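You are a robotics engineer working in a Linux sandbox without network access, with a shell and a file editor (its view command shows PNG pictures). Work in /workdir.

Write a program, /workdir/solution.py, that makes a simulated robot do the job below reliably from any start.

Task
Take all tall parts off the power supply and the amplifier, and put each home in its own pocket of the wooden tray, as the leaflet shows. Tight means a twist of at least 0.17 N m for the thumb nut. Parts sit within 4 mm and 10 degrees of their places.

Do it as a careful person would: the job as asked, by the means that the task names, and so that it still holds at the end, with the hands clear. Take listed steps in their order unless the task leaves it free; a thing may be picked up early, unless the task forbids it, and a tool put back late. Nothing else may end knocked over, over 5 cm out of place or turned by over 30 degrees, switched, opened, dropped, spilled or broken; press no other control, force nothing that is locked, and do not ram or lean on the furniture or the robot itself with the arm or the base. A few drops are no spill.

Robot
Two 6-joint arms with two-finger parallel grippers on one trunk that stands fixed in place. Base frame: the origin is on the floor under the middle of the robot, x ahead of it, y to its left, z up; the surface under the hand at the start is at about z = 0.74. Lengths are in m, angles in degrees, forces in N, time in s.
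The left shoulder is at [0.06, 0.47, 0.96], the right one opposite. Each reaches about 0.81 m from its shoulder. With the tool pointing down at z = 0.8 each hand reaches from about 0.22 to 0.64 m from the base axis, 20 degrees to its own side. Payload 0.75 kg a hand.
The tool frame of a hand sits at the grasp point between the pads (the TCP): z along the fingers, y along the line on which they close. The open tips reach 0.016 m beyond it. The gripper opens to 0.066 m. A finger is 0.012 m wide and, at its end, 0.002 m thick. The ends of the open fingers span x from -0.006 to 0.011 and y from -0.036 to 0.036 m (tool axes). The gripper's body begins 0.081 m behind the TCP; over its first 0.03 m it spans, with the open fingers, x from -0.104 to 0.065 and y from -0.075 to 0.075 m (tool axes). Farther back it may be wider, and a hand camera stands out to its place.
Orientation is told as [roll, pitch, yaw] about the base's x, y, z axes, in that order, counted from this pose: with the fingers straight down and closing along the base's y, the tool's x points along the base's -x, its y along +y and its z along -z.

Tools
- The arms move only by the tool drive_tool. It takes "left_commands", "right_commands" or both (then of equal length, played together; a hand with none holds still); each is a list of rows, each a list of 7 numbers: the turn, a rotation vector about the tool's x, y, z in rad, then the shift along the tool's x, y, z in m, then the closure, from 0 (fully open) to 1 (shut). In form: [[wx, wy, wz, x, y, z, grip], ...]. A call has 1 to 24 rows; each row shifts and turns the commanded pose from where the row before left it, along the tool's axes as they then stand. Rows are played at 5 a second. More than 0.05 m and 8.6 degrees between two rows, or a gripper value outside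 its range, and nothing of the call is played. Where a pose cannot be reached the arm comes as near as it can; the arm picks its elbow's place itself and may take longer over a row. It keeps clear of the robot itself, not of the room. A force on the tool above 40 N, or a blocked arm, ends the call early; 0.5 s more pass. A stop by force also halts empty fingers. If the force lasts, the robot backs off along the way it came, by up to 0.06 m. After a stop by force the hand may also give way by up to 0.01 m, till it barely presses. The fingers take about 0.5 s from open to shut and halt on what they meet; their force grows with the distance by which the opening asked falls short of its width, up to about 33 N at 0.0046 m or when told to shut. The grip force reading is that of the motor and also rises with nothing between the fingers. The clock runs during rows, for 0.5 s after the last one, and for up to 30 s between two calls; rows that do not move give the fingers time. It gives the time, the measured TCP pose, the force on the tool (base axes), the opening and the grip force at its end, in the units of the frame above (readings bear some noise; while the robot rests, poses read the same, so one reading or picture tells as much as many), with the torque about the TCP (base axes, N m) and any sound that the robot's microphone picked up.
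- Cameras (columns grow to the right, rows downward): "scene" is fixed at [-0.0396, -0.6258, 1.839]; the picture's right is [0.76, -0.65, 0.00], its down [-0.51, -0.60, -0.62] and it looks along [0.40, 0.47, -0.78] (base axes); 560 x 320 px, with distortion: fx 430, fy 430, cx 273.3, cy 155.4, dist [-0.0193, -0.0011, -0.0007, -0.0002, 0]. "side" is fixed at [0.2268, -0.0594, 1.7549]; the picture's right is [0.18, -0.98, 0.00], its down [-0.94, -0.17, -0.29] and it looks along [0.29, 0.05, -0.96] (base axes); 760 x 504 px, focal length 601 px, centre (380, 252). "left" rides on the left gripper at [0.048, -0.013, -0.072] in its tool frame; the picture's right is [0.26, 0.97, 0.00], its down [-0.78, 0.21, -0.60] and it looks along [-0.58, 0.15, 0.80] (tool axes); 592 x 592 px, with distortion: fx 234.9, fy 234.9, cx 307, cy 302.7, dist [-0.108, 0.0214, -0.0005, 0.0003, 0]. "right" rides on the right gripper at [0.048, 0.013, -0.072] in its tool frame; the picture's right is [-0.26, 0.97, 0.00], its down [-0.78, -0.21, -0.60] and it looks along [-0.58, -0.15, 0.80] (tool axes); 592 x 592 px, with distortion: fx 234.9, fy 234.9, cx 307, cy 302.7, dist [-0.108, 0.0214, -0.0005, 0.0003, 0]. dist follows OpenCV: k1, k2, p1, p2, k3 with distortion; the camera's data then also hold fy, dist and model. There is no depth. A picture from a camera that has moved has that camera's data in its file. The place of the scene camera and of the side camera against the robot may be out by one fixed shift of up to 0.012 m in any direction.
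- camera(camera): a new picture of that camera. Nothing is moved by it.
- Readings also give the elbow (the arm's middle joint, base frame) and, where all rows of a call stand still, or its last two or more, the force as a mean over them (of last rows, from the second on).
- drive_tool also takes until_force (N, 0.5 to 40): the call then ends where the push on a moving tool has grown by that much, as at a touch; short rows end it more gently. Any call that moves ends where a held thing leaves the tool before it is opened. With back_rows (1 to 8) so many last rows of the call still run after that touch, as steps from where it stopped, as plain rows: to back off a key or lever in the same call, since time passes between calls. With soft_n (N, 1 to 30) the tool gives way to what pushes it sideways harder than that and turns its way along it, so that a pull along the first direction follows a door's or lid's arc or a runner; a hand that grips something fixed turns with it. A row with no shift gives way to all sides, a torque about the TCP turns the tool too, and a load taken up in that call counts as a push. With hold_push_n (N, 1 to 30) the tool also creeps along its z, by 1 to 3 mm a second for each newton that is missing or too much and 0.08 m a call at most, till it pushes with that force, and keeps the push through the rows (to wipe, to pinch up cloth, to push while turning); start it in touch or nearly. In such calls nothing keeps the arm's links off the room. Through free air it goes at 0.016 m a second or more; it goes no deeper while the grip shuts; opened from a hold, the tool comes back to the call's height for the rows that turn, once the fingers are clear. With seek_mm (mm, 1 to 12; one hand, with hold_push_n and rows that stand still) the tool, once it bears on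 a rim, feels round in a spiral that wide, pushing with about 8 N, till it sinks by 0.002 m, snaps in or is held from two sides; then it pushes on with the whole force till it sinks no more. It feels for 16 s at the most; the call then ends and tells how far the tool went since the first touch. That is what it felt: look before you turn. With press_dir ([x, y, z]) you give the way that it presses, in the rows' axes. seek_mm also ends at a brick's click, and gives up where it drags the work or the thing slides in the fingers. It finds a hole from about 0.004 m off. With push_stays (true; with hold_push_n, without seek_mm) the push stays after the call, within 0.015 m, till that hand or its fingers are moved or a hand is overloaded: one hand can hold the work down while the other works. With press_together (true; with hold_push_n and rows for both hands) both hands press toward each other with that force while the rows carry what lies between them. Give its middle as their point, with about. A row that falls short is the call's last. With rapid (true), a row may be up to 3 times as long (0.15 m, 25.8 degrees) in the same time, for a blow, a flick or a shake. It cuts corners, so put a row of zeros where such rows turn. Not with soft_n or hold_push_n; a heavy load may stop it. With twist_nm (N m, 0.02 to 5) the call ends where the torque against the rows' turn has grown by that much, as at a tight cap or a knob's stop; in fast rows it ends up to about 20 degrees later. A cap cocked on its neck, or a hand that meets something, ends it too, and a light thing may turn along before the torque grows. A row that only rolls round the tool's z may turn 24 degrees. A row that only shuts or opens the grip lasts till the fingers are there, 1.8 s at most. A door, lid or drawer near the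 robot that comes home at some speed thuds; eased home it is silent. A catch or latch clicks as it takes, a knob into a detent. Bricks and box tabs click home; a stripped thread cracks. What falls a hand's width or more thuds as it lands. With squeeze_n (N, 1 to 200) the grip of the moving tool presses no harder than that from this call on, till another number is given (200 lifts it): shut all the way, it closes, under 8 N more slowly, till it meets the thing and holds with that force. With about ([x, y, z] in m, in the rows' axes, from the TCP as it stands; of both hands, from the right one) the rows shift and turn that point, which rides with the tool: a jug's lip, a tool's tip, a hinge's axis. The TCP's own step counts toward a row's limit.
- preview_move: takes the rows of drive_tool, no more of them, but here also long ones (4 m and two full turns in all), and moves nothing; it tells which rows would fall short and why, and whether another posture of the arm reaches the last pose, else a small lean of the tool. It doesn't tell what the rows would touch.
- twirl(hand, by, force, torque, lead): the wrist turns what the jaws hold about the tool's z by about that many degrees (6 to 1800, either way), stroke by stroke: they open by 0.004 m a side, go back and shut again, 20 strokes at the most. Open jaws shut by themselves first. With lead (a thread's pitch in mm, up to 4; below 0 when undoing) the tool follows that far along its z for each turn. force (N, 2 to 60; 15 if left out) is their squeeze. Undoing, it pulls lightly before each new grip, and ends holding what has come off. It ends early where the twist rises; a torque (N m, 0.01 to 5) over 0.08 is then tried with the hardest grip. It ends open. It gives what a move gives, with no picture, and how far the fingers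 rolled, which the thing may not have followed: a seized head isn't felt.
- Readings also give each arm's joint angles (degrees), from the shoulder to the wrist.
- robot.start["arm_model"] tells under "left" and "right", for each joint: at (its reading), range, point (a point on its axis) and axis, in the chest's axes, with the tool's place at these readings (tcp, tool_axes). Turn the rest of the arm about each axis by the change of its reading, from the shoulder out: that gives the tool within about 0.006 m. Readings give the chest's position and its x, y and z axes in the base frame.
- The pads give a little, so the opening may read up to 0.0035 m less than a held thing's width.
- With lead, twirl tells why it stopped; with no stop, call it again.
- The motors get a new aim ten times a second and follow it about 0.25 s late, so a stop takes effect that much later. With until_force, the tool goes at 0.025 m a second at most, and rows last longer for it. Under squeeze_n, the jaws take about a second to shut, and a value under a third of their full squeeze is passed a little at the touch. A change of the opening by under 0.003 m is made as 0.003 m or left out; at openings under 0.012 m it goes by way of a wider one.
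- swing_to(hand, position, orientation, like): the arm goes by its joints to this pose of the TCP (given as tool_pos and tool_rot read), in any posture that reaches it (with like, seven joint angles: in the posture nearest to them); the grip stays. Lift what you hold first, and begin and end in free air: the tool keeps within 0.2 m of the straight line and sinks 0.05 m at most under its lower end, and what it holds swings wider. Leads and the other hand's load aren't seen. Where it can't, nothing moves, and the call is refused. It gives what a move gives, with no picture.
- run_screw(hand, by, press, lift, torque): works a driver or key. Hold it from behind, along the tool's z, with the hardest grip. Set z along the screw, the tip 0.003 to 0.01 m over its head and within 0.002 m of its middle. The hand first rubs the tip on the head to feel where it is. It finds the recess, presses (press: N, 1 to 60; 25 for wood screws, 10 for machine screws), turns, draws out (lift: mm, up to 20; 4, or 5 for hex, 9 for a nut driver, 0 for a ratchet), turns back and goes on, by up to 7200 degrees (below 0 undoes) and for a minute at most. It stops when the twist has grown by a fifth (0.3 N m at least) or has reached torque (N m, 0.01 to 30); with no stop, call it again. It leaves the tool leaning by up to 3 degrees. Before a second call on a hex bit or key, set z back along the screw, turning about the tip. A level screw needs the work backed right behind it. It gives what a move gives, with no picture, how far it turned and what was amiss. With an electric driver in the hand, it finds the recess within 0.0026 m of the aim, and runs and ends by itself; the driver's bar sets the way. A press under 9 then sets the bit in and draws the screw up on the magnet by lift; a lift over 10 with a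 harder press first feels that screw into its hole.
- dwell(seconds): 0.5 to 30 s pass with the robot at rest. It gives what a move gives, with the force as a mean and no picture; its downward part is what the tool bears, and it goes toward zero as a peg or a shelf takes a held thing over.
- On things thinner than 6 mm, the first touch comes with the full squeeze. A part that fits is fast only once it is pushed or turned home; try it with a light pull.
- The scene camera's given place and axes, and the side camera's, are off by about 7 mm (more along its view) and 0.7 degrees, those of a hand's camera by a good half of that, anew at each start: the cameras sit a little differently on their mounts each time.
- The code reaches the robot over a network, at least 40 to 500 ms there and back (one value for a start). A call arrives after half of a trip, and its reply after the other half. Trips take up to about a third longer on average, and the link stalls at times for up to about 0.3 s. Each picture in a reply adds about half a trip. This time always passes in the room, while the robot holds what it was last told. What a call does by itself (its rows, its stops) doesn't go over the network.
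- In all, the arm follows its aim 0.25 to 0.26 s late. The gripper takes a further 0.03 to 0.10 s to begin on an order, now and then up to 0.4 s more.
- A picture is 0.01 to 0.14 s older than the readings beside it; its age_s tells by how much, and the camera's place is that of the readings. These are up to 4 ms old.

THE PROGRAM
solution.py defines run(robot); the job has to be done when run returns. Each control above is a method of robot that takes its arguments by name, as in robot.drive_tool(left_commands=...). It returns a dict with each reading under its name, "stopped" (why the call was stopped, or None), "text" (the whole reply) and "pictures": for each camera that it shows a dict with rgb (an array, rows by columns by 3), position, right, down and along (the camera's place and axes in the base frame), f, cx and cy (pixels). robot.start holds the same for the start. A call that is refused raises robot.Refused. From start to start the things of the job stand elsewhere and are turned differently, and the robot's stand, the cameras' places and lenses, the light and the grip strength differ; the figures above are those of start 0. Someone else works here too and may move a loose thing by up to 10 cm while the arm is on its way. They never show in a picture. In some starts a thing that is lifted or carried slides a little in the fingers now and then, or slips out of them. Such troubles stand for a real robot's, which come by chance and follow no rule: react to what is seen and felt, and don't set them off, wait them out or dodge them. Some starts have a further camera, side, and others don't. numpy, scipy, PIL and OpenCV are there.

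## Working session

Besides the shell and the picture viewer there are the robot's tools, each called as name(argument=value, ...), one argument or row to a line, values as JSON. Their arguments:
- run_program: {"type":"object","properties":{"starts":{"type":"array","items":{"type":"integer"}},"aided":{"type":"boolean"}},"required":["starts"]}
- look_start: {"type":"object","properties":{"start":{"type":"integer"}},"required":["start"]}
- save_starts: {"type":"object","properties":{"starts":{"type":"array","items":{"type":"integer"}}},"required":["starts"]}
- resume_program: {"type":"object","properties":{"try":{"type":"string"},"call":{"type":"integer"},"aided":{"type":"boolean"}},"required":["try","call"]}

Start 0 reads:
t: 0.0
left_tool_pos: [0.2629, 0.1234, 1.0726]
left_tool_rot: [0.6, 0.3, -0.1]
left_ft_force: [0.2, -0.8, 0.4]
left_torque: [-0.04, 0.0, -0.01]
left_finger_gap: 0.0659
left_grip_force: 0.0
left_joint angles: [59.7, 8.9, 0.0, 76.3, 0.0, 95.6, 59.5]
left_elbow: [0.113, 0.3789, 1.2471]
right_tool_pos: [0.3279, -0.1334, 1.012]
right_tool_rot: [-0.6, 0.3, 0.0]
right_ft_force: [-1.1, 0.0, 0.1]
right_torque: [0.01, -0.01, 0.03]
right_finger_gap: 0.0659
right_grip_force: 0.1
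right_joint angles: [51.5, 14.6, 0.0, 79.8, -0.1, 86.2, 51.5]
right_elbow: [0.1429, -0.3659, 1.2349]
chest position: [-0.0001, -0.0, 0.9601]
chest axes: [[1.0, 0.0, 0.0], [0.0, 1.0, 0.0], [0.0, 0.0, 1.0]]
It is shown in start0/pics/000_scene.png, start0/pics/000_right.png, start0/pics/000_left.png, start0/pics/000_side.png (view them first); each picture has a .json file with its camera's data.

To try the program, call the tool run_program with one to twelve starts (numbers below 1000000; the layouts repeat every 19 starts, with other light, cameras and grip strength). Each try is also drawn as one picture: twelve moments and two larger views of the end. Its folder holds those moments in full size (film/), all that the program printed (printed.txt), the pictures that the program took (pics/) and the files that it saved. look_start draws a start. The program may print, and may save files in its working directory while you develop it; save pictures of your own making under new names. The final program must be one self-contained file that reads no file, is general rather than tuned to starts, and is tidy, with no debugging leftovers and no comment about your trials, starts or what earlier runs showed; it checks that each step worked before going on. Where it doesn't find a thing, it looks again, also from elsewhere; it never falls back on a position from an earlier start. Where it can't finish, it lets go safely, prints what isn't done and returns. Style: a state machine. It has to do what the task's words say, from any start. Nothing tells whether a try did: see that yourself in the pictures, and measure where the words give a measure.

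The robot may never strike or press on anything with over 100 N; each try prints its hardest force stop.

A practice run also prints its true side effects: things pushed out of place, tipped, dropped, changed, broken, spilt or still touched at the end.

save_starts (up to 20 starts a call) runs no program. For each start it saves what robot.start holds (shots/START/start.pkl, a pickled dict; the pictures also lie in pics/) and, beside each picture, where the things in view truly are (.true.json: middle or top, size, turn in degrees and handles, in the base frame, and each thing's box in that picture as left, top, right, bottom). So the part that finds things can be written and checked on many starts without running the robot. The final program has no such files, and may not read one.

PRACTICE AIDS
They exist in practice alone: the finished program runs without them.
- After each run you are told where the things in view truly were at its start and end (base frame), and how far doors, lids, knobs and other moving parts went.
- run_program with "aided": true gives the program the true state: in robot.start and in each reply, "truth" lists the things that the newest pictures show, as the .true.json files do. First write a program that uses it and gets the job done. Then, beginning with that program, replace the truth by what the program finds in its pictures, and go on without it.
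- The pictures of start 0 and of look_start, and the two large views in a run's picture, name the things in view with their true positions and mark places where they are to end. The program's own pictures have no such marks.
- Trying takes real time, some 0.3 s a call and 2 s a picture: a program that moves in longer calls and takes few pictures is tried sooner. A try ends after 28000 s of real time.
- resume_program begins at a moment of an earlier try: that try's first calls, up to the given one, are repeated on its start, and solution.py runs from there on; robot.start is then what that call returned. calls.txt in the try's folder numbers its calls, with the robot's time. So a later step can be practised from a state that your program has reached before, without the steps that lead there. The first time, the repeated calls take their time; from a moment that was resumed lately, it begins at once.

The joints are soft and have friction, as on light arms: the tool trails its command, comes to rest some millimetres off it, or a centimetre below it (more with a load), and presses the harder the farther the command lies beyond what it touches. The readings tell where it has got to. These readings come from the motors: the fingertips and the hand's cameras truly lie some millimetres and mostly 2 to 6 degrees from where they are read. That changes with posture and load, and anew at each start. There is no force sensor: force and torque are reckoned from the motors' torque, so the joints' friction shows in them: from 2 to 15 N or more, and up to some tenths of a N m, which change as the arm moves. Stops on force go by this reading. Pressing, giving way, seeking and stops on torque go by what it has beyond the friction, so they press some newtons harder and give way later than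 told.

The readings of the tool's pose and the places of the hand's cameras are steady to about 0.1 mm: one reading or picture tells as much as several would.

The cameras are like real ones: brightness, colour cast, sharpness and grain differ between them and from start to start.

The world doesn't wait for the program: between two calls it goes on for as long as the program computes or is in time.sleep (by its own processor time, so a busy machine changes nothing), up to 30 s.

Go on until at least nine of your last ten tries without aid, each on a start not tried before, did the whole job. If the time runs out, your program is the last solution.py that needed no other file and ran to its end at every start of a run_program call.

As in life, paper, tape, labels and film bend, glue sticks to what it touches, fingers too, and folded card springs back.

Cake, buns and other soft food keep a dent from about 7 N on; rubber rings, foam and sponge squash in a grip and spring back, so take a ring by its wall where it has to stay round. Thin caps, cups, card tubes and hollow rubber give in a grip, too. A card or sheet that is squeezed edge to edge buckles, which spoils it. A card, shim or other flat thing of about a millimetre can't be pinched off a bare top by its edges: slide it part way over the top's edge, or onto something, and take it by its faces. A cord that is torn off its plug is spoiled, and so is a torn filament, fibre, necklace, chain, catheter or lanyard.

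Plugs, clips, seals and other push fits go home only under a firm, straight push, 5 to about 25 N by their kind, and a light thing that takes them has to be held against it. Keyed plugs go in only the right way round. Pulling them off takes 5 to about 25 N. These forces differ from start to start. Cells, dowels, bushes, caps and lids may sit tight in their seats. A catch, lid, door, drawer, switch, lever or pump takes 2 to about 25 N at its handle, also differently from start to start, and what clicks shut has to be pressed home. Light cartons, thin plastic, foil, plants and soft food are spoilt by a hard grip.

```bash
cd /workdir; ls -laR . | head -50; cat start0/pics/*.json; nproc; free -g; python3 --version; pip list 2>/dev/null
```

```text
.:
total 16
drwxr-xr-x  4 agent agent 4096 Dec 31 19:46 .
drwxr-xr-x 22 root  root  4096 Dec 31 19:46 ..
drwxr-xr-x  2 agent agent 4096 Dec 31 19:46 pics
drwxr-xr-x  3 agent agent 4096 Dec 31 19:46 start0

./pics:
total 8
drwxr-xr-x 2 agent agent 4096 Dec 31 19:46 .
drwxr-xr-x 4 agent agent 4096 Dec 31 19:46 ..

./start0:
total 12
drwxr-xr-x 3 agent agent 4096 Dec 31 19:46 .
drwxr-xr-x 4 agent agent 4096 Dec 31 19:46 ..
drwxr-xr-x 2 agent agent 4096 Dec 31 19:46 pics

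./start0/pics:
total 1632
drwxr-xr-x 2 agent agent   4096 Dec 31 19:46 .
drwxr-xr-x 3 agent agent   4096 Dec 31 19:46 ..
-rw-r--r-- 1 agent agent    275 Jan  1  1970 000_left.json
-rw-r--r-- 1 agent agent 371112 Jan  1  1970 000_left.png
-rw-r--r-- 1 agent agent    275 Jan  1  1970 000_right.json
-rw-r--r-- 1 agent agent 429282 Jan  1  1970 000_right.png
-rw-r--r-- 1 agent agent    280 Jan  1  1970 000_scene.json
-rw-r--r-- 1 agent agent 258724 Jan  1  1970 000_scene.png
-rw-r--r-- 1 agent agent    198 Jan  1  1970 000_side.json
-rw-r--r-- 1 agent agent 578690 Jan  1  1970 000_side.png
{"position": [0.2138, 0.1093, 1.1448], "right": [-0.2553, 0.9668, 0.0119], "down": [0.7788, 0.1984, 0.5951], "along": [0.573, 0.1612, -0.8036], "f": 234.9, "cx": 307.0, "cy": 302.7, "fy": 234.9, "dist": [-0.108, 0.0214, -0.0005, 0.0003, 0], "model": "radial", "age_s": 0.124}{"position": [0.2805, -0.121, 1.0839], "right": [0.2553, 0.9668, -0.011], "down": [0.7787, -0.1989, 0.595], "along": [0.573, -0.1604, -0.8037], "f": 234.9, "cx": 307.0, "cy": 302.7, "fy": 234.9, "dist": [-0.108, 0.0214, -0.0005, 0.0003, 0], "model": "radial", "age_s": 0.112}{"position": [-0.0396, -0.6258, 1.839], "right": [0.7612, -0.6485, 0.0], "down": [-0.5079, -0.5962, -0.6217], "along": [0.4032, 0.4733, -0.7832], "f": 430.0, "cx": 273.3, "cy": 155.4, "fy": 430.0, "dist": [-0.0193, -0.0011, -0.0007, -0.0002, 0], "model": "radial", "age_s": 0.132}{"position": [0.2268, -0.0594, 1.7549], "right": [0.1751, -0.9845, 0.0], "down": [-0.9411, -0.1674, -0.2937], "along": [0.2892, 0.0514, -0.9559], "f": 600.6, "cx": 380.0, "cy": 252.0, "age_s": 0.12}2
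               total        used        free      shared  buff/cache   available
Mem:               3           0           3           0           0           3
Swap:              0           0           0
Python 3.13.15
```

View /workdir/start0/pics/000_scene.png

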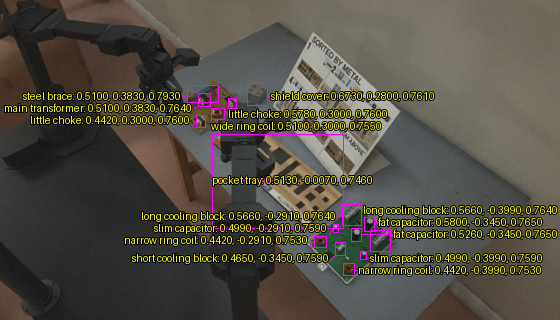

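View /workdir/start0/pics/000_right.png

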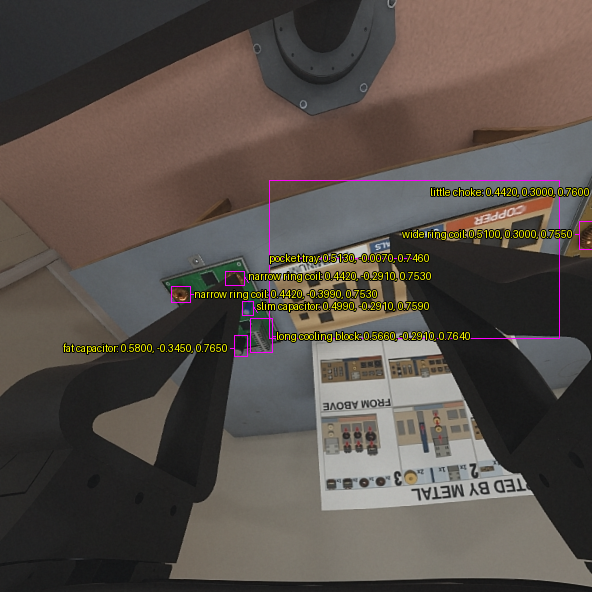

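View /workdir/start0/pics/000_left.png

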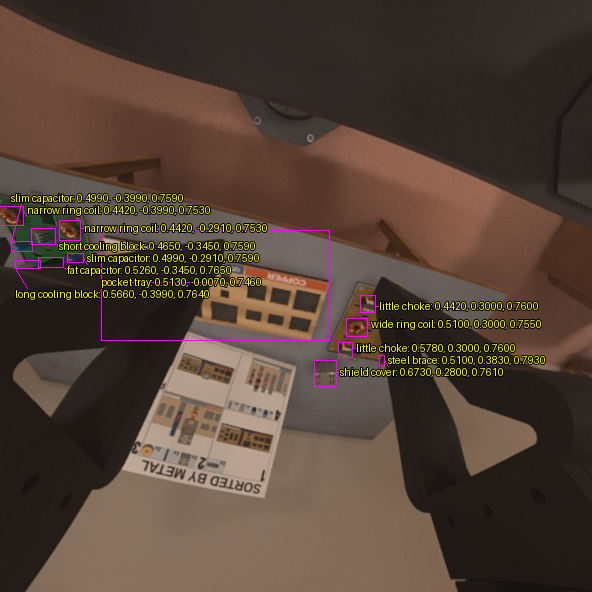

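View /workdir/start0/pics/000_side.png

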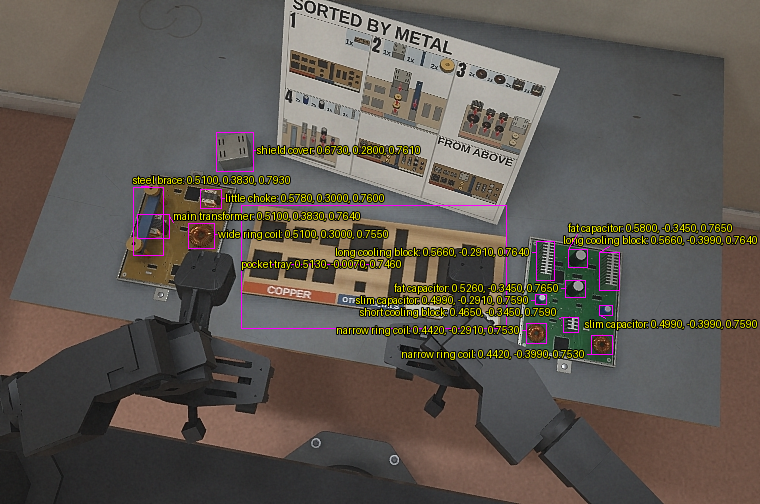

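save_starts(
  starts=[0,1,2,3,4,5,6,7,8,9,10,11,12,13,14,15,16,17,18],
)

```text
shots/0: start.pkl, pics/000_scene.true.json, pics/000_right.true.json, pics/000_left.true.json, pics/000_side.true.json
shots/1: start.pkl, pics/000_scene.true.json, pics/000_right.true.json, pics/000_left.true.json, pics/000_side.true.json
shots/2: start.pkl, pics/000_scene.true.json, pics/000_right.true.json, pics/000_left.true.json, pics/000_side.true.json
shots/3: start.pkl, pics/000_scene.true.json, pics/000_right.true.json, pics/000_left.true.json, pics/000_side.true.json
shots/4: start.pkl, pics/000_scene.true.json, pics/000_right.true.json, pics/000_left.true.json, pics/000_side.true.json
shots/5: start.pkl, pics/000_scene.true.json, pics/000_right.true.json, pics/000_left.true.json, pics/000_side.true.json
shots/6: start.pkl, pics/000_scene.true.json, pics/000_right.true.json, pics/000_left.true.json, pics/000_side.true.json
shots/7: start.pkl, pics/000_scene.true.json, pics/000_right.true.json, pics/000_left.true.json, pics/000_side.true.json
shots/8: start.pkl, pics/000_scene.true.json, pics/000_right.true.json, pics/000_left.true.json, pics/000_side.true.json
shots/9: start.pkl, pics/000_scene.true.json, pics/000_right.true.json, pics/000_left.true.json, pics/000_side.true.json
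shots/10: start.pkl, pics/000_scene.true.json, pics/000_right.true.json, pics/000_left.true.json, pics/000_side.true.json
shots/11: start.pkl, pics/000_scene.true.json, pics/000_right.true.json, pics/000_left.true.json, pics/000_side.true.json
shots/12: start.pkl, pics/000_scene.true.json, pics/000_right.true.json, pics/000_left.true.json, pics/000_side.true.json
shots/13: start.pkl, pics/000_scene.true.json, pics/000_right.true.json, pics/000_left.true.json, pics/000_side.true.json
shots/14: start.pkl, pics/000_scene.true.json, pics/000_right.true.json, pics/000_left.true.json, pics/000_side.true.json
shots/15: start.pkl, pics/000_scene.true.json, pics/000_right.true.json, pics/000_left.true.json, pics/000_side.true.json
shots/16: start.pkl, pics/000_scene.true.json, pics/000_right.true.json, pics/000_left.true.json, pics/000_side.true.json
shots/17: start.pkl, pics/000_scene.true.json, pics/000_right.true.json, pics/000_left.true.json, pics/000_side.true.json
shots/18: start.pkl, pics/000_scene.true.json, pics/000_right.true.json, pics/000_left.true.json, pics/000_side.true.json
```

```bash
cd /workdir; mkdir -p v; python3 -c "
import pickle,numpy as np,cv2,json
for s in range(19):
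    d=pickle.load(open(f'shots/{s}/start.pkl','rb'))
    print(s, list(d['pictures']), d['left_tool_pos'], d['right_tool_pos'], d['chest position'], d['arm_model']['left']['point'][1], [ (c,np.round(p['position'],2).tolist(),p['f'],p['rgb'].shape) for c,p in d['pictures'].items() if c in('scene','side')])
    t=json.load(open(f'shots/{s}/pics/000_side.true.json'))['things']
    for x in t: 
        if x['name'] in ('pocket tray','main transformer','short cooling block','shield cover','wide ring coil'): print('    ',x['name'],x['centre'],x['size'],x['yaw'],x['foot_top_z'])
    print('    ',len(t))
d=pickle.load(open('shots/0/start.pkl','rb'))
im=d['pictures']['side']['rgb']
cv2.imwrite('v/side0.png',cv2.resize(im[:400,100:660,::-1],None,fx=3,fy=3,interpolation=cv2.INTER_CUBIC))
"
```

```text
0 ['scene', 'right', 'left', 'side'] [0.2629, 0.1234, 1.0726] [0.3279, -0.1334, 1.012] [-0.0001, -0.0, 0.9601] [0.06, 0.47, 0.0] [('scene', [-0.04, -0.63, 1.84], 430.0, (320, 560, 3)), ('side', [0.23, -0.06, 1.75], 600.6, (504, 760, 3))]
     pocket tray [0.513, -0.007, 0.746] [0.44, 0.16, 0.012] -88.0 [0.74, 0.752]
     main transformer [0.51, 0.383, 0.764] [0.041, 0.034, 0.034] -90.0 [0.747, 0.781]
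     wide ring coil [0.51, 0.3, 0.755] [0.046, 0.043, 0.018] -90.0 [0.747, 0.764]
     short cooling block [0.465, -0.345, 0.759] [0.016, 0.02, 0.024] -90.0 [0.747, 0.771]
     shield cover [0.673, 0.28, 0.761] [0.054, 0.048, 0.043] 110.0 [0.74, 0.783]
     16
1 ['scene', 'right', 'left', 'side'] [0.3303, 0.1285, 1.0242] [0.3243, -0.1423, 1.0236] [-0.0001, -0.0, 0.9598] [0.06, 0.47, 0.0] [('scene', [0.2, -0.71, 1.94], 424.0, (320, 560, 3)), ('side', [0.09, 0.78, 1.94], 677.9, (504, 760, 3))]
     pocket tray [0.484, -0.019, 0.746] [0.44, 0.16, 0.012] -85.0 [0.74, 0.752]
     main transformer [0.51, 0.383, 0.764] [0.041, 0.034, 0.034] -90.0 [0.747, 0.781]
     wide ring coil [0.51, 0.3, 0.755] [0.046, 0.043, 0.018] -90.0 [0.747, 0.764]
     short cooling block [0.465, -0.345, 0.759] [0.016, 0.02, 0.024] -90.0 [0.747, 0.771]
     shield cover [0.573, 0.506, 0.761] [0.054, 0.048, 0.043] 76.0 [0.74, 0.783]
     16
2 ['scene', 'right', 'left', 'side'] [0.3256, 0.1389, 1.0588] [0.3999, -0.2594, 0.9944] [0.0001, 0.0, 0.9599] [0.06, 0.47, 0.0] [('scene', [0.14, -0.42, 1.64], 371.7, (320, 560, 3)), ('side', [0.78, -0.08, 1.76], 584.8, (504, 760, 3))]
     pocket tray [0.482, -0.041, 0.746] [0.44, 0.16, 0.012] -87.0 [0.74, 0.752]
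     main transformer [0.51, 0.333, 0.764] [0.041, 0.034, 0.034] -90.0 [0.747, 0.781]
     wide ring coil [0.51, 0.25, 0.755] [0.046, 0.043, 0.018] -90.0 [0.747, 0.764]
     short cooling block [0.465, -0.395, 0.759] [0.016, 0.02, 0.024] -90.0 [0.747, 0.771]
     shield cover [0.748, 0.243, 0.761] [0.054, 0.048, 0.043] -34.0 [0.74, 0.783]
     16
3 ['scene', 'right', 'left', 'side'] [0.3827, 0.169, 0.9906] [0.2729, -0.0981, 1.0697] [-0.0001, 0.0001, 0.9601] [0.06, 0.47, 0.0] [('scene', [0.08, 0.48, 1.59], 365.9, (320, 560, 3)), ('side', [0.64, -0.17, 1.83], 554.0, (504, 760, 3))]
     pocket tray [0.479, -0.017, 0.746] [0.44, 0.16, 0.012] -84.0 [0.74, 0.752]
     main transformer [0.51, 0.383, 0.764] [0.041, 0.034, 0.034] -90.0 [0.747, 0.781]
     wide ring coil [0.51, 0.3, 0.755] [0.046, 0.043, 0.018] -90.0 [0.747, 0.764]
     short cooling block [0.465, -0.345, 0.759] [0.016, 0.02, 0.024] -90.0 [0.747, 0.771]
     shield cover [0.733, 0.351, 0.761] [0.054, 0.048, 0.043] -71.0 [0.74, 0.783]
     16
4 ['scene', 'right', 'left', 'side'] [0.3289, 0.1322, 1.0016] [0.3338, -0.1183, 1.0189] [-0.0001, 0.0001, 0.9601] [0.06, 0.47, 0.0] [('scene', [0.37, 0.54, 1.59], 286.8, (320, 560, 3)), ('side', [0.05, 0.03, 2.06], 692.4, (504, 760, 3))]
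     pocket tray [0.528, -0.003, 0.746] [0.44, 0.16, 0.012] -87.0 [0.74, 0.752]
     main transformer [0.51, 0.383, 0.764] [0.041, 0.034, 0.034] -90.0 [0.747, 0.781]
     wide ring coil [0.51, 0.3, 0.755] [0.046, 0.043, 0.018] -90.0 [0.747, 0.764]
     short cooling block [0.465, -0.345, 0.759] [0.016, 0.02, 0.024] -90.0 [0.747, 0.771]
     shield cover [0.387, 0.255, 0.766] [0.054, 0.048, 0.043] 86.0 [0.74, 0.792]
     16
5 ['scene', 'right', 'left', 'side'] [0.3354, 0.1149, 1.043] [0.2753, -0.0908, 1.0731] [0.0, 0.0001, 0.96] [0.06, 0.47, 0.0] [('scene', [0.12, -0.96, 1.7], 430.0, (320, 560, 3)), ('side', [0.15, 0.08, 1.78], 619.5, (504, 760, 3))]
     pocket tray [0.484, -0.018, 0.746] [0.44, 0.16, 0.012] 94.0 [0.74, 0.752]
     main transformer [0.51, 0.383, 0.764] [0.041, 0.034, 0.034] -90.0 [0.747, 0.781]
     wide ring coil [0.51, 0.3, 0.755] [0.046, 0.043, 0.018] -90.0 [0.747, 0.764]
     short cooling block [0.465, -0.345, 0.759] [0.016, 0.02, 0.024] -90.0 [0.747, 0.771]
     shield cover [0.633, 0.405, 0.766] [0.054, 0.048, 0.043] -99.0 [0.74, 0.793]
     16
6 ['scene', 'right', 'left', 'side'] [0.3344, 0.1171, 0.9916] [0.3358, -0.1115, 0.994] [0.0, 0.0, 0.96] [0.06, 0.47, 0.0] [('scene', [0.78, -0.56, 1.54], 316.2, (320, 560, 3)), ('side', [0.22, 0.04, 1.8], 656.5, (504, 760, 3))]
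     pocket tray [0.551, 0.021, 0.746] [0.44, 0.16, 0.012] -89.0 [0.74, 0.752]
     main transformer [0.51, 0.383, 0.764] [0.041, 0.034, 0.034] -90.0 [0.747, 0.781]
     wide ring coil [0.51, 0.3, 0.755] [0.046, 0.043, 0.018] -90.0 [0.747, 0.764]
     short cooling block [0.465, -0.345, 0.759] [0.016, 0.02, 0.024] -90.0 [0.747, 0.771]
     shield cover [0.492, 0.465, 0.761] [0.054, 0.048, 0.043] 28.0 [0.74, 0.783]
     16
7 ['scene', 'right', 'left', 'side'] [0.3286, 0.1329, 1.0242] [0.3684, -0.198, 1.0038] [-0.0001, 0.0001, 0.9601] [0.06, 0.47, 0.0] [('scene', [0.37, -0.68, 1.55], 316.2, (320, 560, 3)), ('side', [0.67, -0.11, 1.81], 630.4, (504, 760, 3))]
     pocket tray [0.505, -0.012, 0.746] [0.44, 0.16, 0.012] -90.0 [0.74, 0.752]
     main transformer [0.51, 0.383, 0.764] [0.041, 0.034, 0.034] -90.0 [0.747, 0.781]
     wide ring coil [0.51, 0.3, 0.755] [0.046, 0.043, 0.018] -90.0 [0.747, 0.764]
     short cooling block [0.465, -0.345, 0.759] [0.016, 0.02, 0.024] -90.0 [0.747, 0.771]
     shield cover [0.628, 0.381, 0.767] [0.054, 0.048, 0.043] -45.0 [0.74, 0.795]
     16
8 ['scene', 'right', 'left', 'side'] [0.3738, 0.1886, 1.0013] [0.3741, -0.186, 1.0086] [-0.0001, 0.0001, 0.9601] [0.06, 0.47, 0.0] [('scene', [-0.06, -0.84, 1.69], 430.0, (320, 560, 3)), ('side', [0.76, -0.09, 1.78], 630.4, (504, 760, 3))]
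     pocket tray [0.508, -0.016, 0.746] [0.44, 0.16, 0.012] -91.0 [0.74, 0.752]
     main transformer [0.51, 0.383, 0.764] [0.041, 0.034, 0.034] -90.0 [0.747, 0.781]
     wide ring coil [0.51, 0.3, 0.755] [0.046, 0.043, 0.018] -90.0 [0.747, 0.764]
     short cooling block [0.465, -0.345, 0.759] [0.016, 0.02, 0.024] -90.0 [0.747, 0.771]
     shield cover [0.444, 0.446, 0.767] [0.054, 0.048, 0.043] -158.0 [0.74, 0.794]
     16
9 ['scene', 'right', 'left', 'side'] [0.283, 0.0647, 1.0833] [0.2631, -0.1216, 1.0745] [0.0001, -0.0, 0.96] [0.06, 0.47, 0.0] [('scene', [0.27, 1.06, 1.64], 417.8, (320, 560, 3)), ('side', [0.61, 0.05, 1.85], 542.4, (504, 760, 3))]
     pocket tray [0.502, -0.038, 0.746] [0.44, 0.16, 0.012] 82.0 [0.74, 0.752]
     main transformer [0.51, 0.333, 0.764] [0.041, 0.034, 0.034] -90.0 [0.747, 0.781]
     wide ring coil [0.51, 0.25, 0.755] [0.046, 0.043, 0.018] -90.0 [0.747, 0.764]
     short cooling block [0.465, -0.395, 0.759] [0.016, 0.02, 0.024] -90.0 [0.747, 0.771]
     shield cover [0.477, 0.458, 0.761] [0.054, 0.048, 0.043] 109.0 [0.74, 0.783]
     16
10 ['scene', 'right', 'left', 'side'] [0.334, 0.118, 0.9959] [0.3111, -0.1696, 1.0558] [-0.0, -0.0002, 0.9601] [0.06, 0.47, 0.0] [('scene', [0.14, 0.68, 1.88], 418.6, (320, 560, 3)), ('side', [0.14, -0.05, 2.1], 692.4, (504, 760, 3))]
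     pocket tray [0.504, -0.01, 0.746] [0.44, 0.16, 0.012] 77.0 [0.74, 0.752]
     main transformer [0.51, 0.383, 0.764] [0.041, 0.034, 0.034] -90.0 [0.747, 0.781]
     wide ring coil [0.51, 0.3, 0.755] [0.046, 0.043, 0.018] -90.0 [0.747, 0.764]
     short cooling block [0.465, -0.345, 0.759] [0.016, 0.02, 0.024] -90.0 [0.747, 0.771]
     shield cover [0.682, 0.242, 0.761] [0.054, 0.048, 0.043] 3.0 [0.74, 0.783]
     16
11 ['scene', 'right', 'left', 'side'] [0.3331, 0.122, 1.0563] [0.3277, -0.1352, 1.0316] [0.0, -0.0001, 0.96] [0.06, 0.47, 0.0] [('scene', [0.67, -0.54, 1.59], 308.6, (320, 560, 3)), ('side', [0.21, 0.67, 1.49], 464.8, (504, 760, 3))]
     pocket tray [0.474, -0.013, 0.746] [0.44, 0.16, 0.012] -90.0 [0.74, 0.752]
     main transformer [0.51, 0.383, 0.764] [0.041, 0.034, 0.034] -90.0 [0.747, 0.781]
     wide ring coil [0.51, 0.3, 0.755] [0.046, 0.043, 0.018] -90.0 [0.747, 0.764]
     short cooling block [0.465, -0.345, 0.759] [0.016, 0.02, 0.024] -90.0 [0.747, 0.771]
     shield cover [0.391, 0.425, 0.766] [0.054, 0.048, 0.043] -95.0 [0.74, 0.793]
     16
12 ['scene', 'right', 'left', 'side'] [0.2737, 0.095, 1.0562] [0.3742, -0.1867, 1.018] [-0.0002, -0.0002, 0.96] [0.06, 0.47, 0.0] [('scene', [0.25, 0.71, 1.94], 413.0, (320, 560, 3)), ('side', [0.24, -0.2, 1.77], 640.8, (504, 760, 3))]
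     pocket tray [0.511, -0.011, 0.746] [0.44, 0.16, 0.012] -82.0 [0.74, 0.752]
     main transformer [0.51, 0.383, 0.764] [0.041, 0.034, 0.034] -90.0 [0.747, 0.781]
     wide ring coil [0.51, 0.3, 0.755] [0.046, 0.043, 0.018] -90.0 [0.747, 0.764]
     short cooling block [0.465, -0.345, 0.759] [0.016, 0.02, 0.024] -90.0 [0.747, 0.771]
     shield cover [0.636, 0.404, 0.766] [0.054, 0.048, 0.043] 168.0 [0.74, 0.793]
     16
13 ['scene', 'right', 'left', 'side'] [0.3363, 0.111, 0.9936] [0.2667, -0.1133, 1.0783] [-0.0001, -0.0001, 0.96] [0.06, 0.47, 0.0] [('scene', [0.31, -0.64, 1.51], 303.0, (320, 560, 3)), ('side', [0.08, 0.09, 2.08], 692.4, (504, 760, 3))]
     pocket tray [0.516, -0.011, 0.746] [0.44, 0.16, 0.012] -92.0 [0.74, 0.752]
     main transformer [0.51, 0.383, 0.764] [0.041, 0.034, 0.034] -90.0 [0.747, 0.781]
     wide ring coil [0.51, 0.3, 0.755] [0.046, 0.043, 0.018] -90.0 [0.747, 0.764]
     short cooling block [0.465, -0.345, 0.759] [0.016, 0.02, 0.024] -90.0 [0.747, 0.771]
     shield cover [0.38, 0.259, 0.761] [0.054, 0.048, 0.043] 178.0 [0.74, 0.783]
     16
14 ['scene', 'right', 'left', 'side'] [0.3371, 0.1095, 0.9927] [0.3149, -0.1619, 1.0908] [-0.0003, -0.0, 0.9599] [0.06, 0.47, 0.0] [('scene', [-0.05, 0.7, 1.75], 430.0, (320, 560, 3)), ('side', [0.71, -0.05, 1.76], 597.0, (504, 760, 3))]
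     pocket tray [0.479, -0.053, 0.746] [0.44, 0.16, 0.012] -96.0 [0.74, 0.752]
     main transformer [0.46, 0.333, 0.764] [0.041, 0.034, 0.034] -90.0 [0.747, 0.781]
     wide ring coil [0.46, 0.25, 0.755] [0.046, 0.043, 0.018] -90.0 [0.747, 0.764]
     short cooling block [0.415, -0.395, 0.759] [0.016, 0.02, 0.024] -90.0 [0.747, 0.771]
     shield cover [0.668, 0.174, 0.761] [0.054, 0.048, 0.043] -89.0 [0.74, 0.783]
     16
15 ['scene', 'right', 'left', 'side'] [0.278, 0.0826, 1.0864] [0.3942, -0.2613, 0.9982] [0.0001, 0.0002, 0.9601] [0.06, 0.47, 0.0] [('scene', [0.19, 0.68, 1.43], 346.4, (320, 560, 3)), ('side', [0.68, 0.04, 1.79], 618.7, (504, 760, 3))]
     pocket tray [0.476, -0.069, 0.746] [0.44, 0.16, 0.012] 94.0 [0.74, 0.752]
     main transformer [0.51, 0.333, 0.764] [0.041, 0.034, 0.034] -90.0 [0.747, 0.781]
     wide ring coil [0.51, 0.25, 0.755] [0.046, 0.043, 0.018] -90.0 [0.747, 0.764]
     short cooling block [0.465, -0.395, 0.759] [0.016, 0.02, 0.024] -90.0 [0.747, 0.771]
     shield cover [0.401, 0.386, 0.767] [0.054, 0.048, 0.043] -16.0 [0.74, 0.793]
     16
16 ['scene', 'right', 'left', 'side'] [0.3751, 0.185, 1.0091] [0.3189, -0.1537, 1.0687] [0.0, 0.0, 0.96] [0.06, 0.47, 0.0] [('scene', [0.28, -0.73, 1.92], 417.9, (320, 560, 3)), ('side', [0.7, -0.07, 1.78], 647.4, (504, 760, 3))]
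     pocket tray [0.489, 0.006, 0.746] [0.44, 0.16, 0.012] -84.0 [0.74, 0.752]
     main transformer [0.51, 0.383, 0.764] [0.041, 0.034, 0.034] -90.0 [0.747, 0.781]
     wide ring coil [0.51, 0.3, 0.755] [0.046, 0.043, 0.018] -90.0 [0.747, 0.764]
     short cooling block [0.465, -0.345, 0.759] [0.016, 0.02, 0.024] -90.0 [0.747, 0.771]
     shield cover [0.38, 0.349, 0.766] [0.054, 0.048, 0.043] 23.0 [0.74, 0.793]
     16
17 ['scene', 'right', 'left', 'side'] [0.3313, 0.1251, 1.0043] [0.406, -0.2196, 1.0005] [0.0001, -0.0001, 0.9599] [0.06, 0.47, 0.0] [('scene', [0.16, 0.53, 1.7], 294.2, (320, 560, 3)), ('side', [0.83, 0.09, 1.81], 615.7, (504, 760, 3))]
     pocket tray [0.52, 0.008, 0.746] [0.44, 0.16, 0.012] 90.0 [0.74, 0.752]
     main transformer [0.51, 0.383, 0.764] [0.041, 0.034, 0.034] -90.0 [0.747, 0.781]
     wide ring coil [0.51, 0.3, 0.755] [0.046, 0.043, 0.018] -90.0 [0.747, 0.764]
     short cooling block [0.465, -0.345, 0.759] [0.016, 0.02, 0.024] -90.0 [0.747, 0.771]
     shield cover [0.476, 0.522, 0.761] [0.054, 0.048, 0.043] -64.0 [0.74, 0.783]
     16
18 ['scene', 'right', 'left', 'side'] [0.3839, 0.1663, 0.9636] [0.3342, -0.1165, 1.0079] [-0.0001, -0.0001, 0.9601] [0.06, 0.47, 0.0] [('scene', [0.03, 0.58, 1.46], 426.8, (320, 560, 3)), ('side', [0.64, -0.0, 1.8], 561.5, (504, 760, 3))]
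     pocket tray [0.441, -0.016, 0.746] [0.44, 0.16, 0.012] 88.0 [0.74, 0.752]
     main transformer [0.46, 0.383, 0.764] [0.041, 0.034, 0.034] -90.0 [0.747, 0.781]
     wide ring coil [0.46, 0.3, 0.755] [0.046, 0.043, 0.018] -90.0 [0.747, 0.764]
     short cooling block [0.415, -0.345, 0.759] [0.016, 0.02, 0.024] -90.0 [0.747, 0.771]
     shield cover [0.672, 0.325, 0.761] [0.054, 0.048, 0.043] -140.0 [0.74, 0.783]
     16
```

View /workdir/v/side0.png

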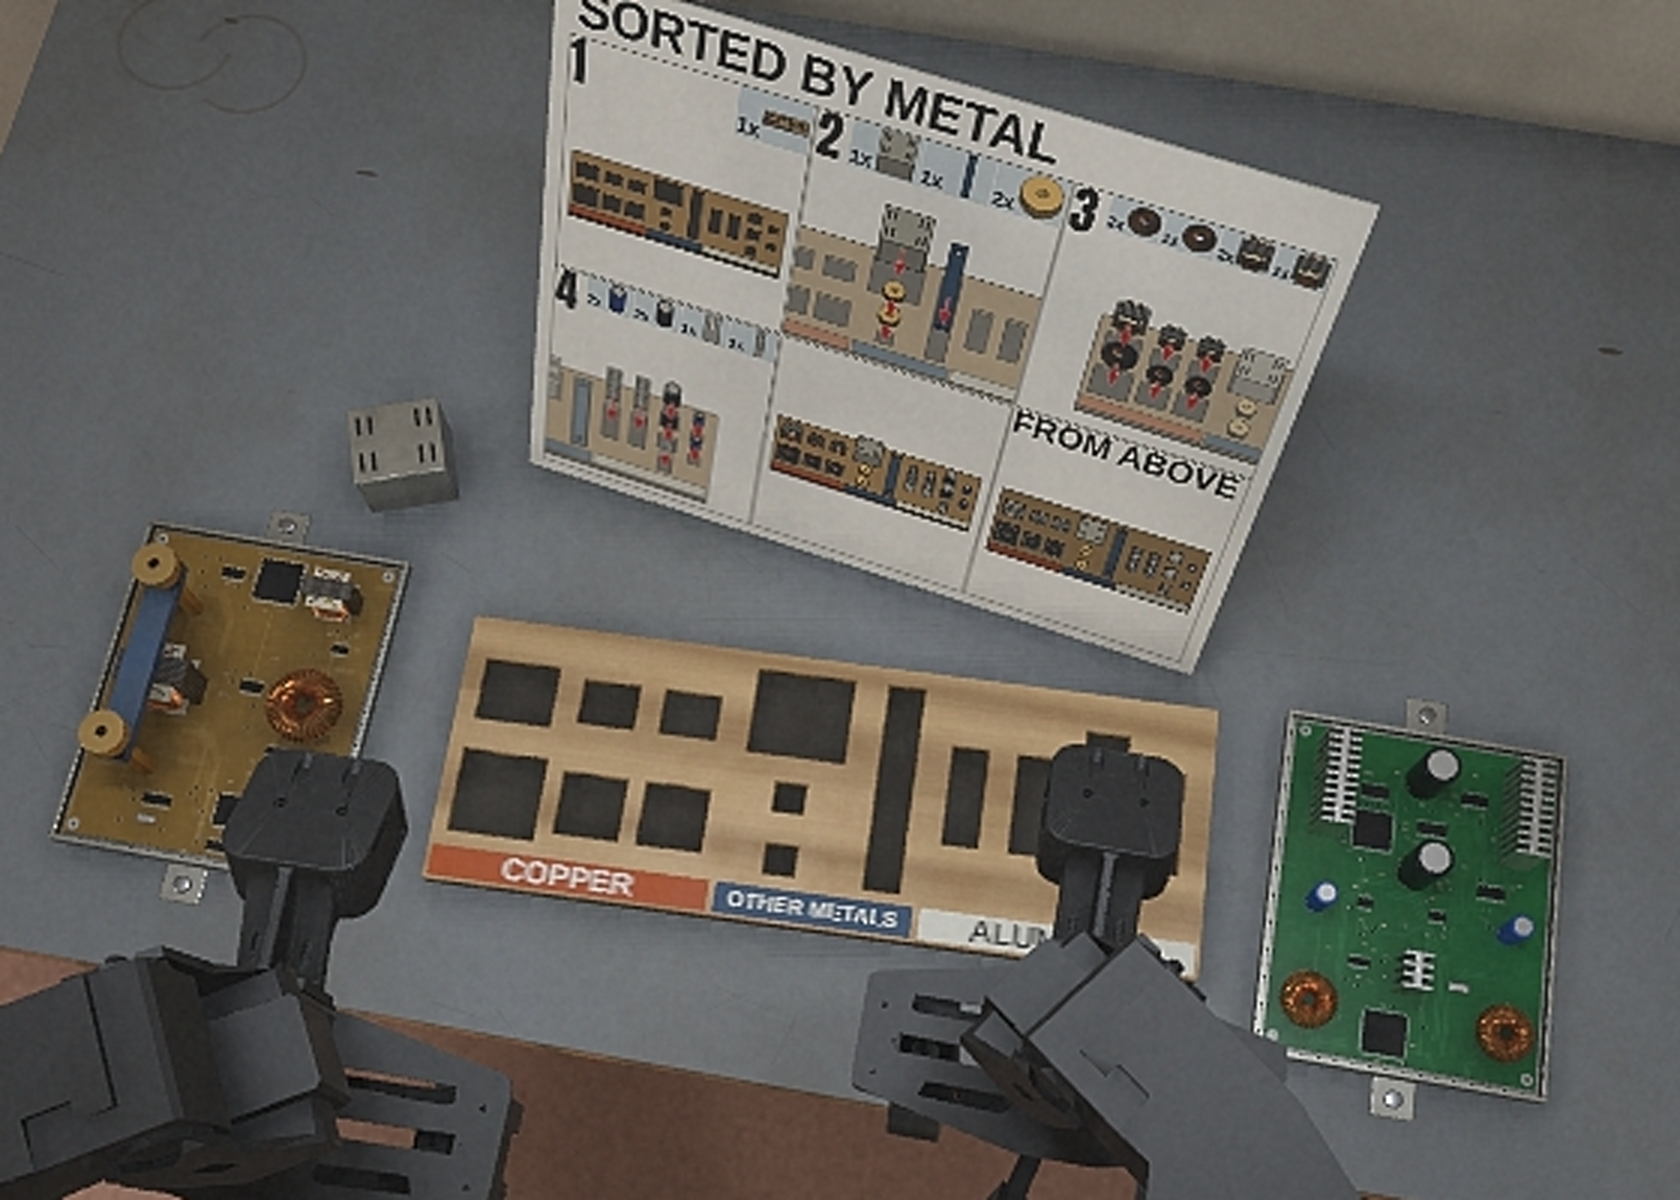

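```bash
cd /workdir; python3 -c "
import pickle,numpy as np,cv2,json
ims=[]
for s in range(19):
    d=pickle.load(open(f'shots/{s}/start.pkl','rb'))
    im=d['pictures']['side']['rgb'][:,:,::-1].copy()
    cv2.putText(im,str(s),(10,40),0,1.2,(0,255,255),2)
    ims.append(im)
    t=json.load(open(f'shots/{s}/pics/000_side.true.json'))['things']
    for x in t:
        if x['name']=='shield cover': print(s,x)
ims.append(ims[0]*0)
for k in range(5):
    g=ims[4*k:4*k+4]
    cv2.imwrite(f'v/grid{k}.png',np.vstack([np.hstack(g[:2]),np.hstack(g[2:])]))
"
```

```text
0 {'name': 'shield cover', 'centre': [0.673, 0.28, 0.761], 'size': [0.054, 0.048, 0.043], 'yaw': 110.0, 'tilt': 0, 'foot_top_z': [0.74, 0.783], 'box': [216, 132, 253, 171]}
1 {'name': 'shield cover', 'centre': [0.573, 0.506, 0.761], 'size': [0.054, 0.048, 0.043], 'yaw': 76.0, 'tilt': 0, 'foot_top_z': [0.74, 0.783], 'box': [190, 420, 235, 468]}
2 {'name': 'shield cover', 'centre': [0.748, 0.243, 0.761], 'size': [0.054, 0.048, 0.043], 'yaw': -34.0, 'tilt': 0, 'foot_top_z': [0.74, 0.783], 'box': [567, 415, 612, 462]}
3 {'name': 'shield cover', 'centre': [0.733, 0.351, 0.761], 'size': [0.054, 0.048, 0.043], 'yaw': -71.0, 'tilt': 0, 'foot_top_z': [0.74, 0.783], 'box': [600, 252, 643, 291]}
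4 {'name': 'shield cover', 'centre': [0.387, 0.255, 0.766], 'size': [0.054, 0.048, 0.043], 'yaw': 86.0, 'tilt': 13, 'foot_top_z': [0.74, 0.792], 'box': [229, 348, 260, 353]}
5 {'name': 'shield cover', 'centre': [0.633, 0.405, 0.766], 'size': [0.054, 0.048, 0.043], 'yaw': -99.0, 'tilt': 12, 'foot_top_z': [0.74, 0.793], 'box': [80, 264, 123, 307]}
6 {'name': 'shield cover', 'centre': [0.492, 0.465, 0.761], 'size': [0.054, 0.048, 0.043], 'yaw': 28.0, 'tilt': 0, 'foot_top_z': [0.74, 0.783], 'box': [78, 268, 130, 316]}
7 {'name': 'shield cover', 'centre': [0.628, 0.381, 0.767], 'size': [0.054, 0.048, 0.043], 'yaw': -45.0, 'tilt': 10, 'foot_top_z': [0.74, 0.795], 'box': [624, 274, 675, 316]}
8 {'name': 'shield cover', 'centre': [0.444, 0.446, 0.767], 'size': [0.054, 0.048, 0.043], 'yaw': -158.0, 'tilt': 11, 'foot_top_z': [0.74, 0.794], 'box': [629, 195, 680, 242]}
9 {'name': 'shield cover', 'centre': [0.477, 0.458, 0.761], 'size': [0.054, 0.048, 0.043], 'yaw': 109.0, 'tilt': 0, 'foot_top_z': [0.74, 0.783], 'box': [565, 391, 606, 427]}
10 {'name': 'shield cover', 'centre': [0.682, 0.242, 0.761], 'size': [0.054, 0.048, 0.043], 'yaw': 3.0, 'tilt': 0, 'foot_top_z': [0.74, 0.783], 'box': [239, 152, 267, 184]}
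11 {'name': 'shield cover', 'centre': [0.391, 0.425, 0.766], 'size': [0.054, 0.048, 0.043], 'yaw': -95.0, 'tilt': 13, 'foot_top_z': [0.74, 0.793], 'box': [315, 406, 363, 460]}
12 {'name': 'shield cover', 'centre': [0.636, 0.404, 0.766], 'size': [0.054, 0.048, 0.043], 'yaw': 168.0, 'tilt': 10, 'foot_top_z': [0.74, 0.793], 'box': [148, 70, 195, 117]}
13 {'name': 'shield cover', 'centre': [0.38, 0.259, 0.761], 'size': [0.054, 0.048, 0.043], 'yaw': 178.0, 'tilt': 0, 'foot_top_z': [0.74, 0.783], 'box': [227, 361, 244, 374]}
14 {'name': 'shield cover', 'centre': [0.668, 0.174, 0.761], 'size': [0.054, 0.048, 0.043], 'yaw': -89.0, 'tilt': 0, 'foot_top_z': [0.74, 0.783], 'box': [500, 414, 542, 452]}
15 {'name': 'shield cover', 'centre': [0.401, 0.386, 0.767], 'size': [0.054, 0.048, 0.043], 'yaw': -16.0, 'tilt': 9, 'foot_top_z': [0.74, 0.793], 'box': [625, 351, 679, 399]}
16 {'name': 'shield cover', 'centre': [0.38, 0.349, 0.766], 'size': [0.054, 0.048, 0.043], 'yaw': 23.0, 'tilt': 11, 'foot_top_z': [0.74, 0.793], 'box': [595, 193, 644, 236]}
17 {'name': 'shield cover', 'centre': [0.476, 0.522, 0.761], 'size': [0.054, 0.048, 0.043], 'yaw': -64.0, 'tilt': 0, 'foot_top_z': [0.74, 0.783], 'box': [636, 316, 686, 356]}
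18 {'name': 'shield cover', 'centre': [0.672, 0.325, 0.761], 'size': [0.054, 0.048, 0.043], 'yaw': -140.0, 'tilt': 0, 'foot_top_z': [0.74, 0.783], 'box': [540, 411, 586, 455]}
```

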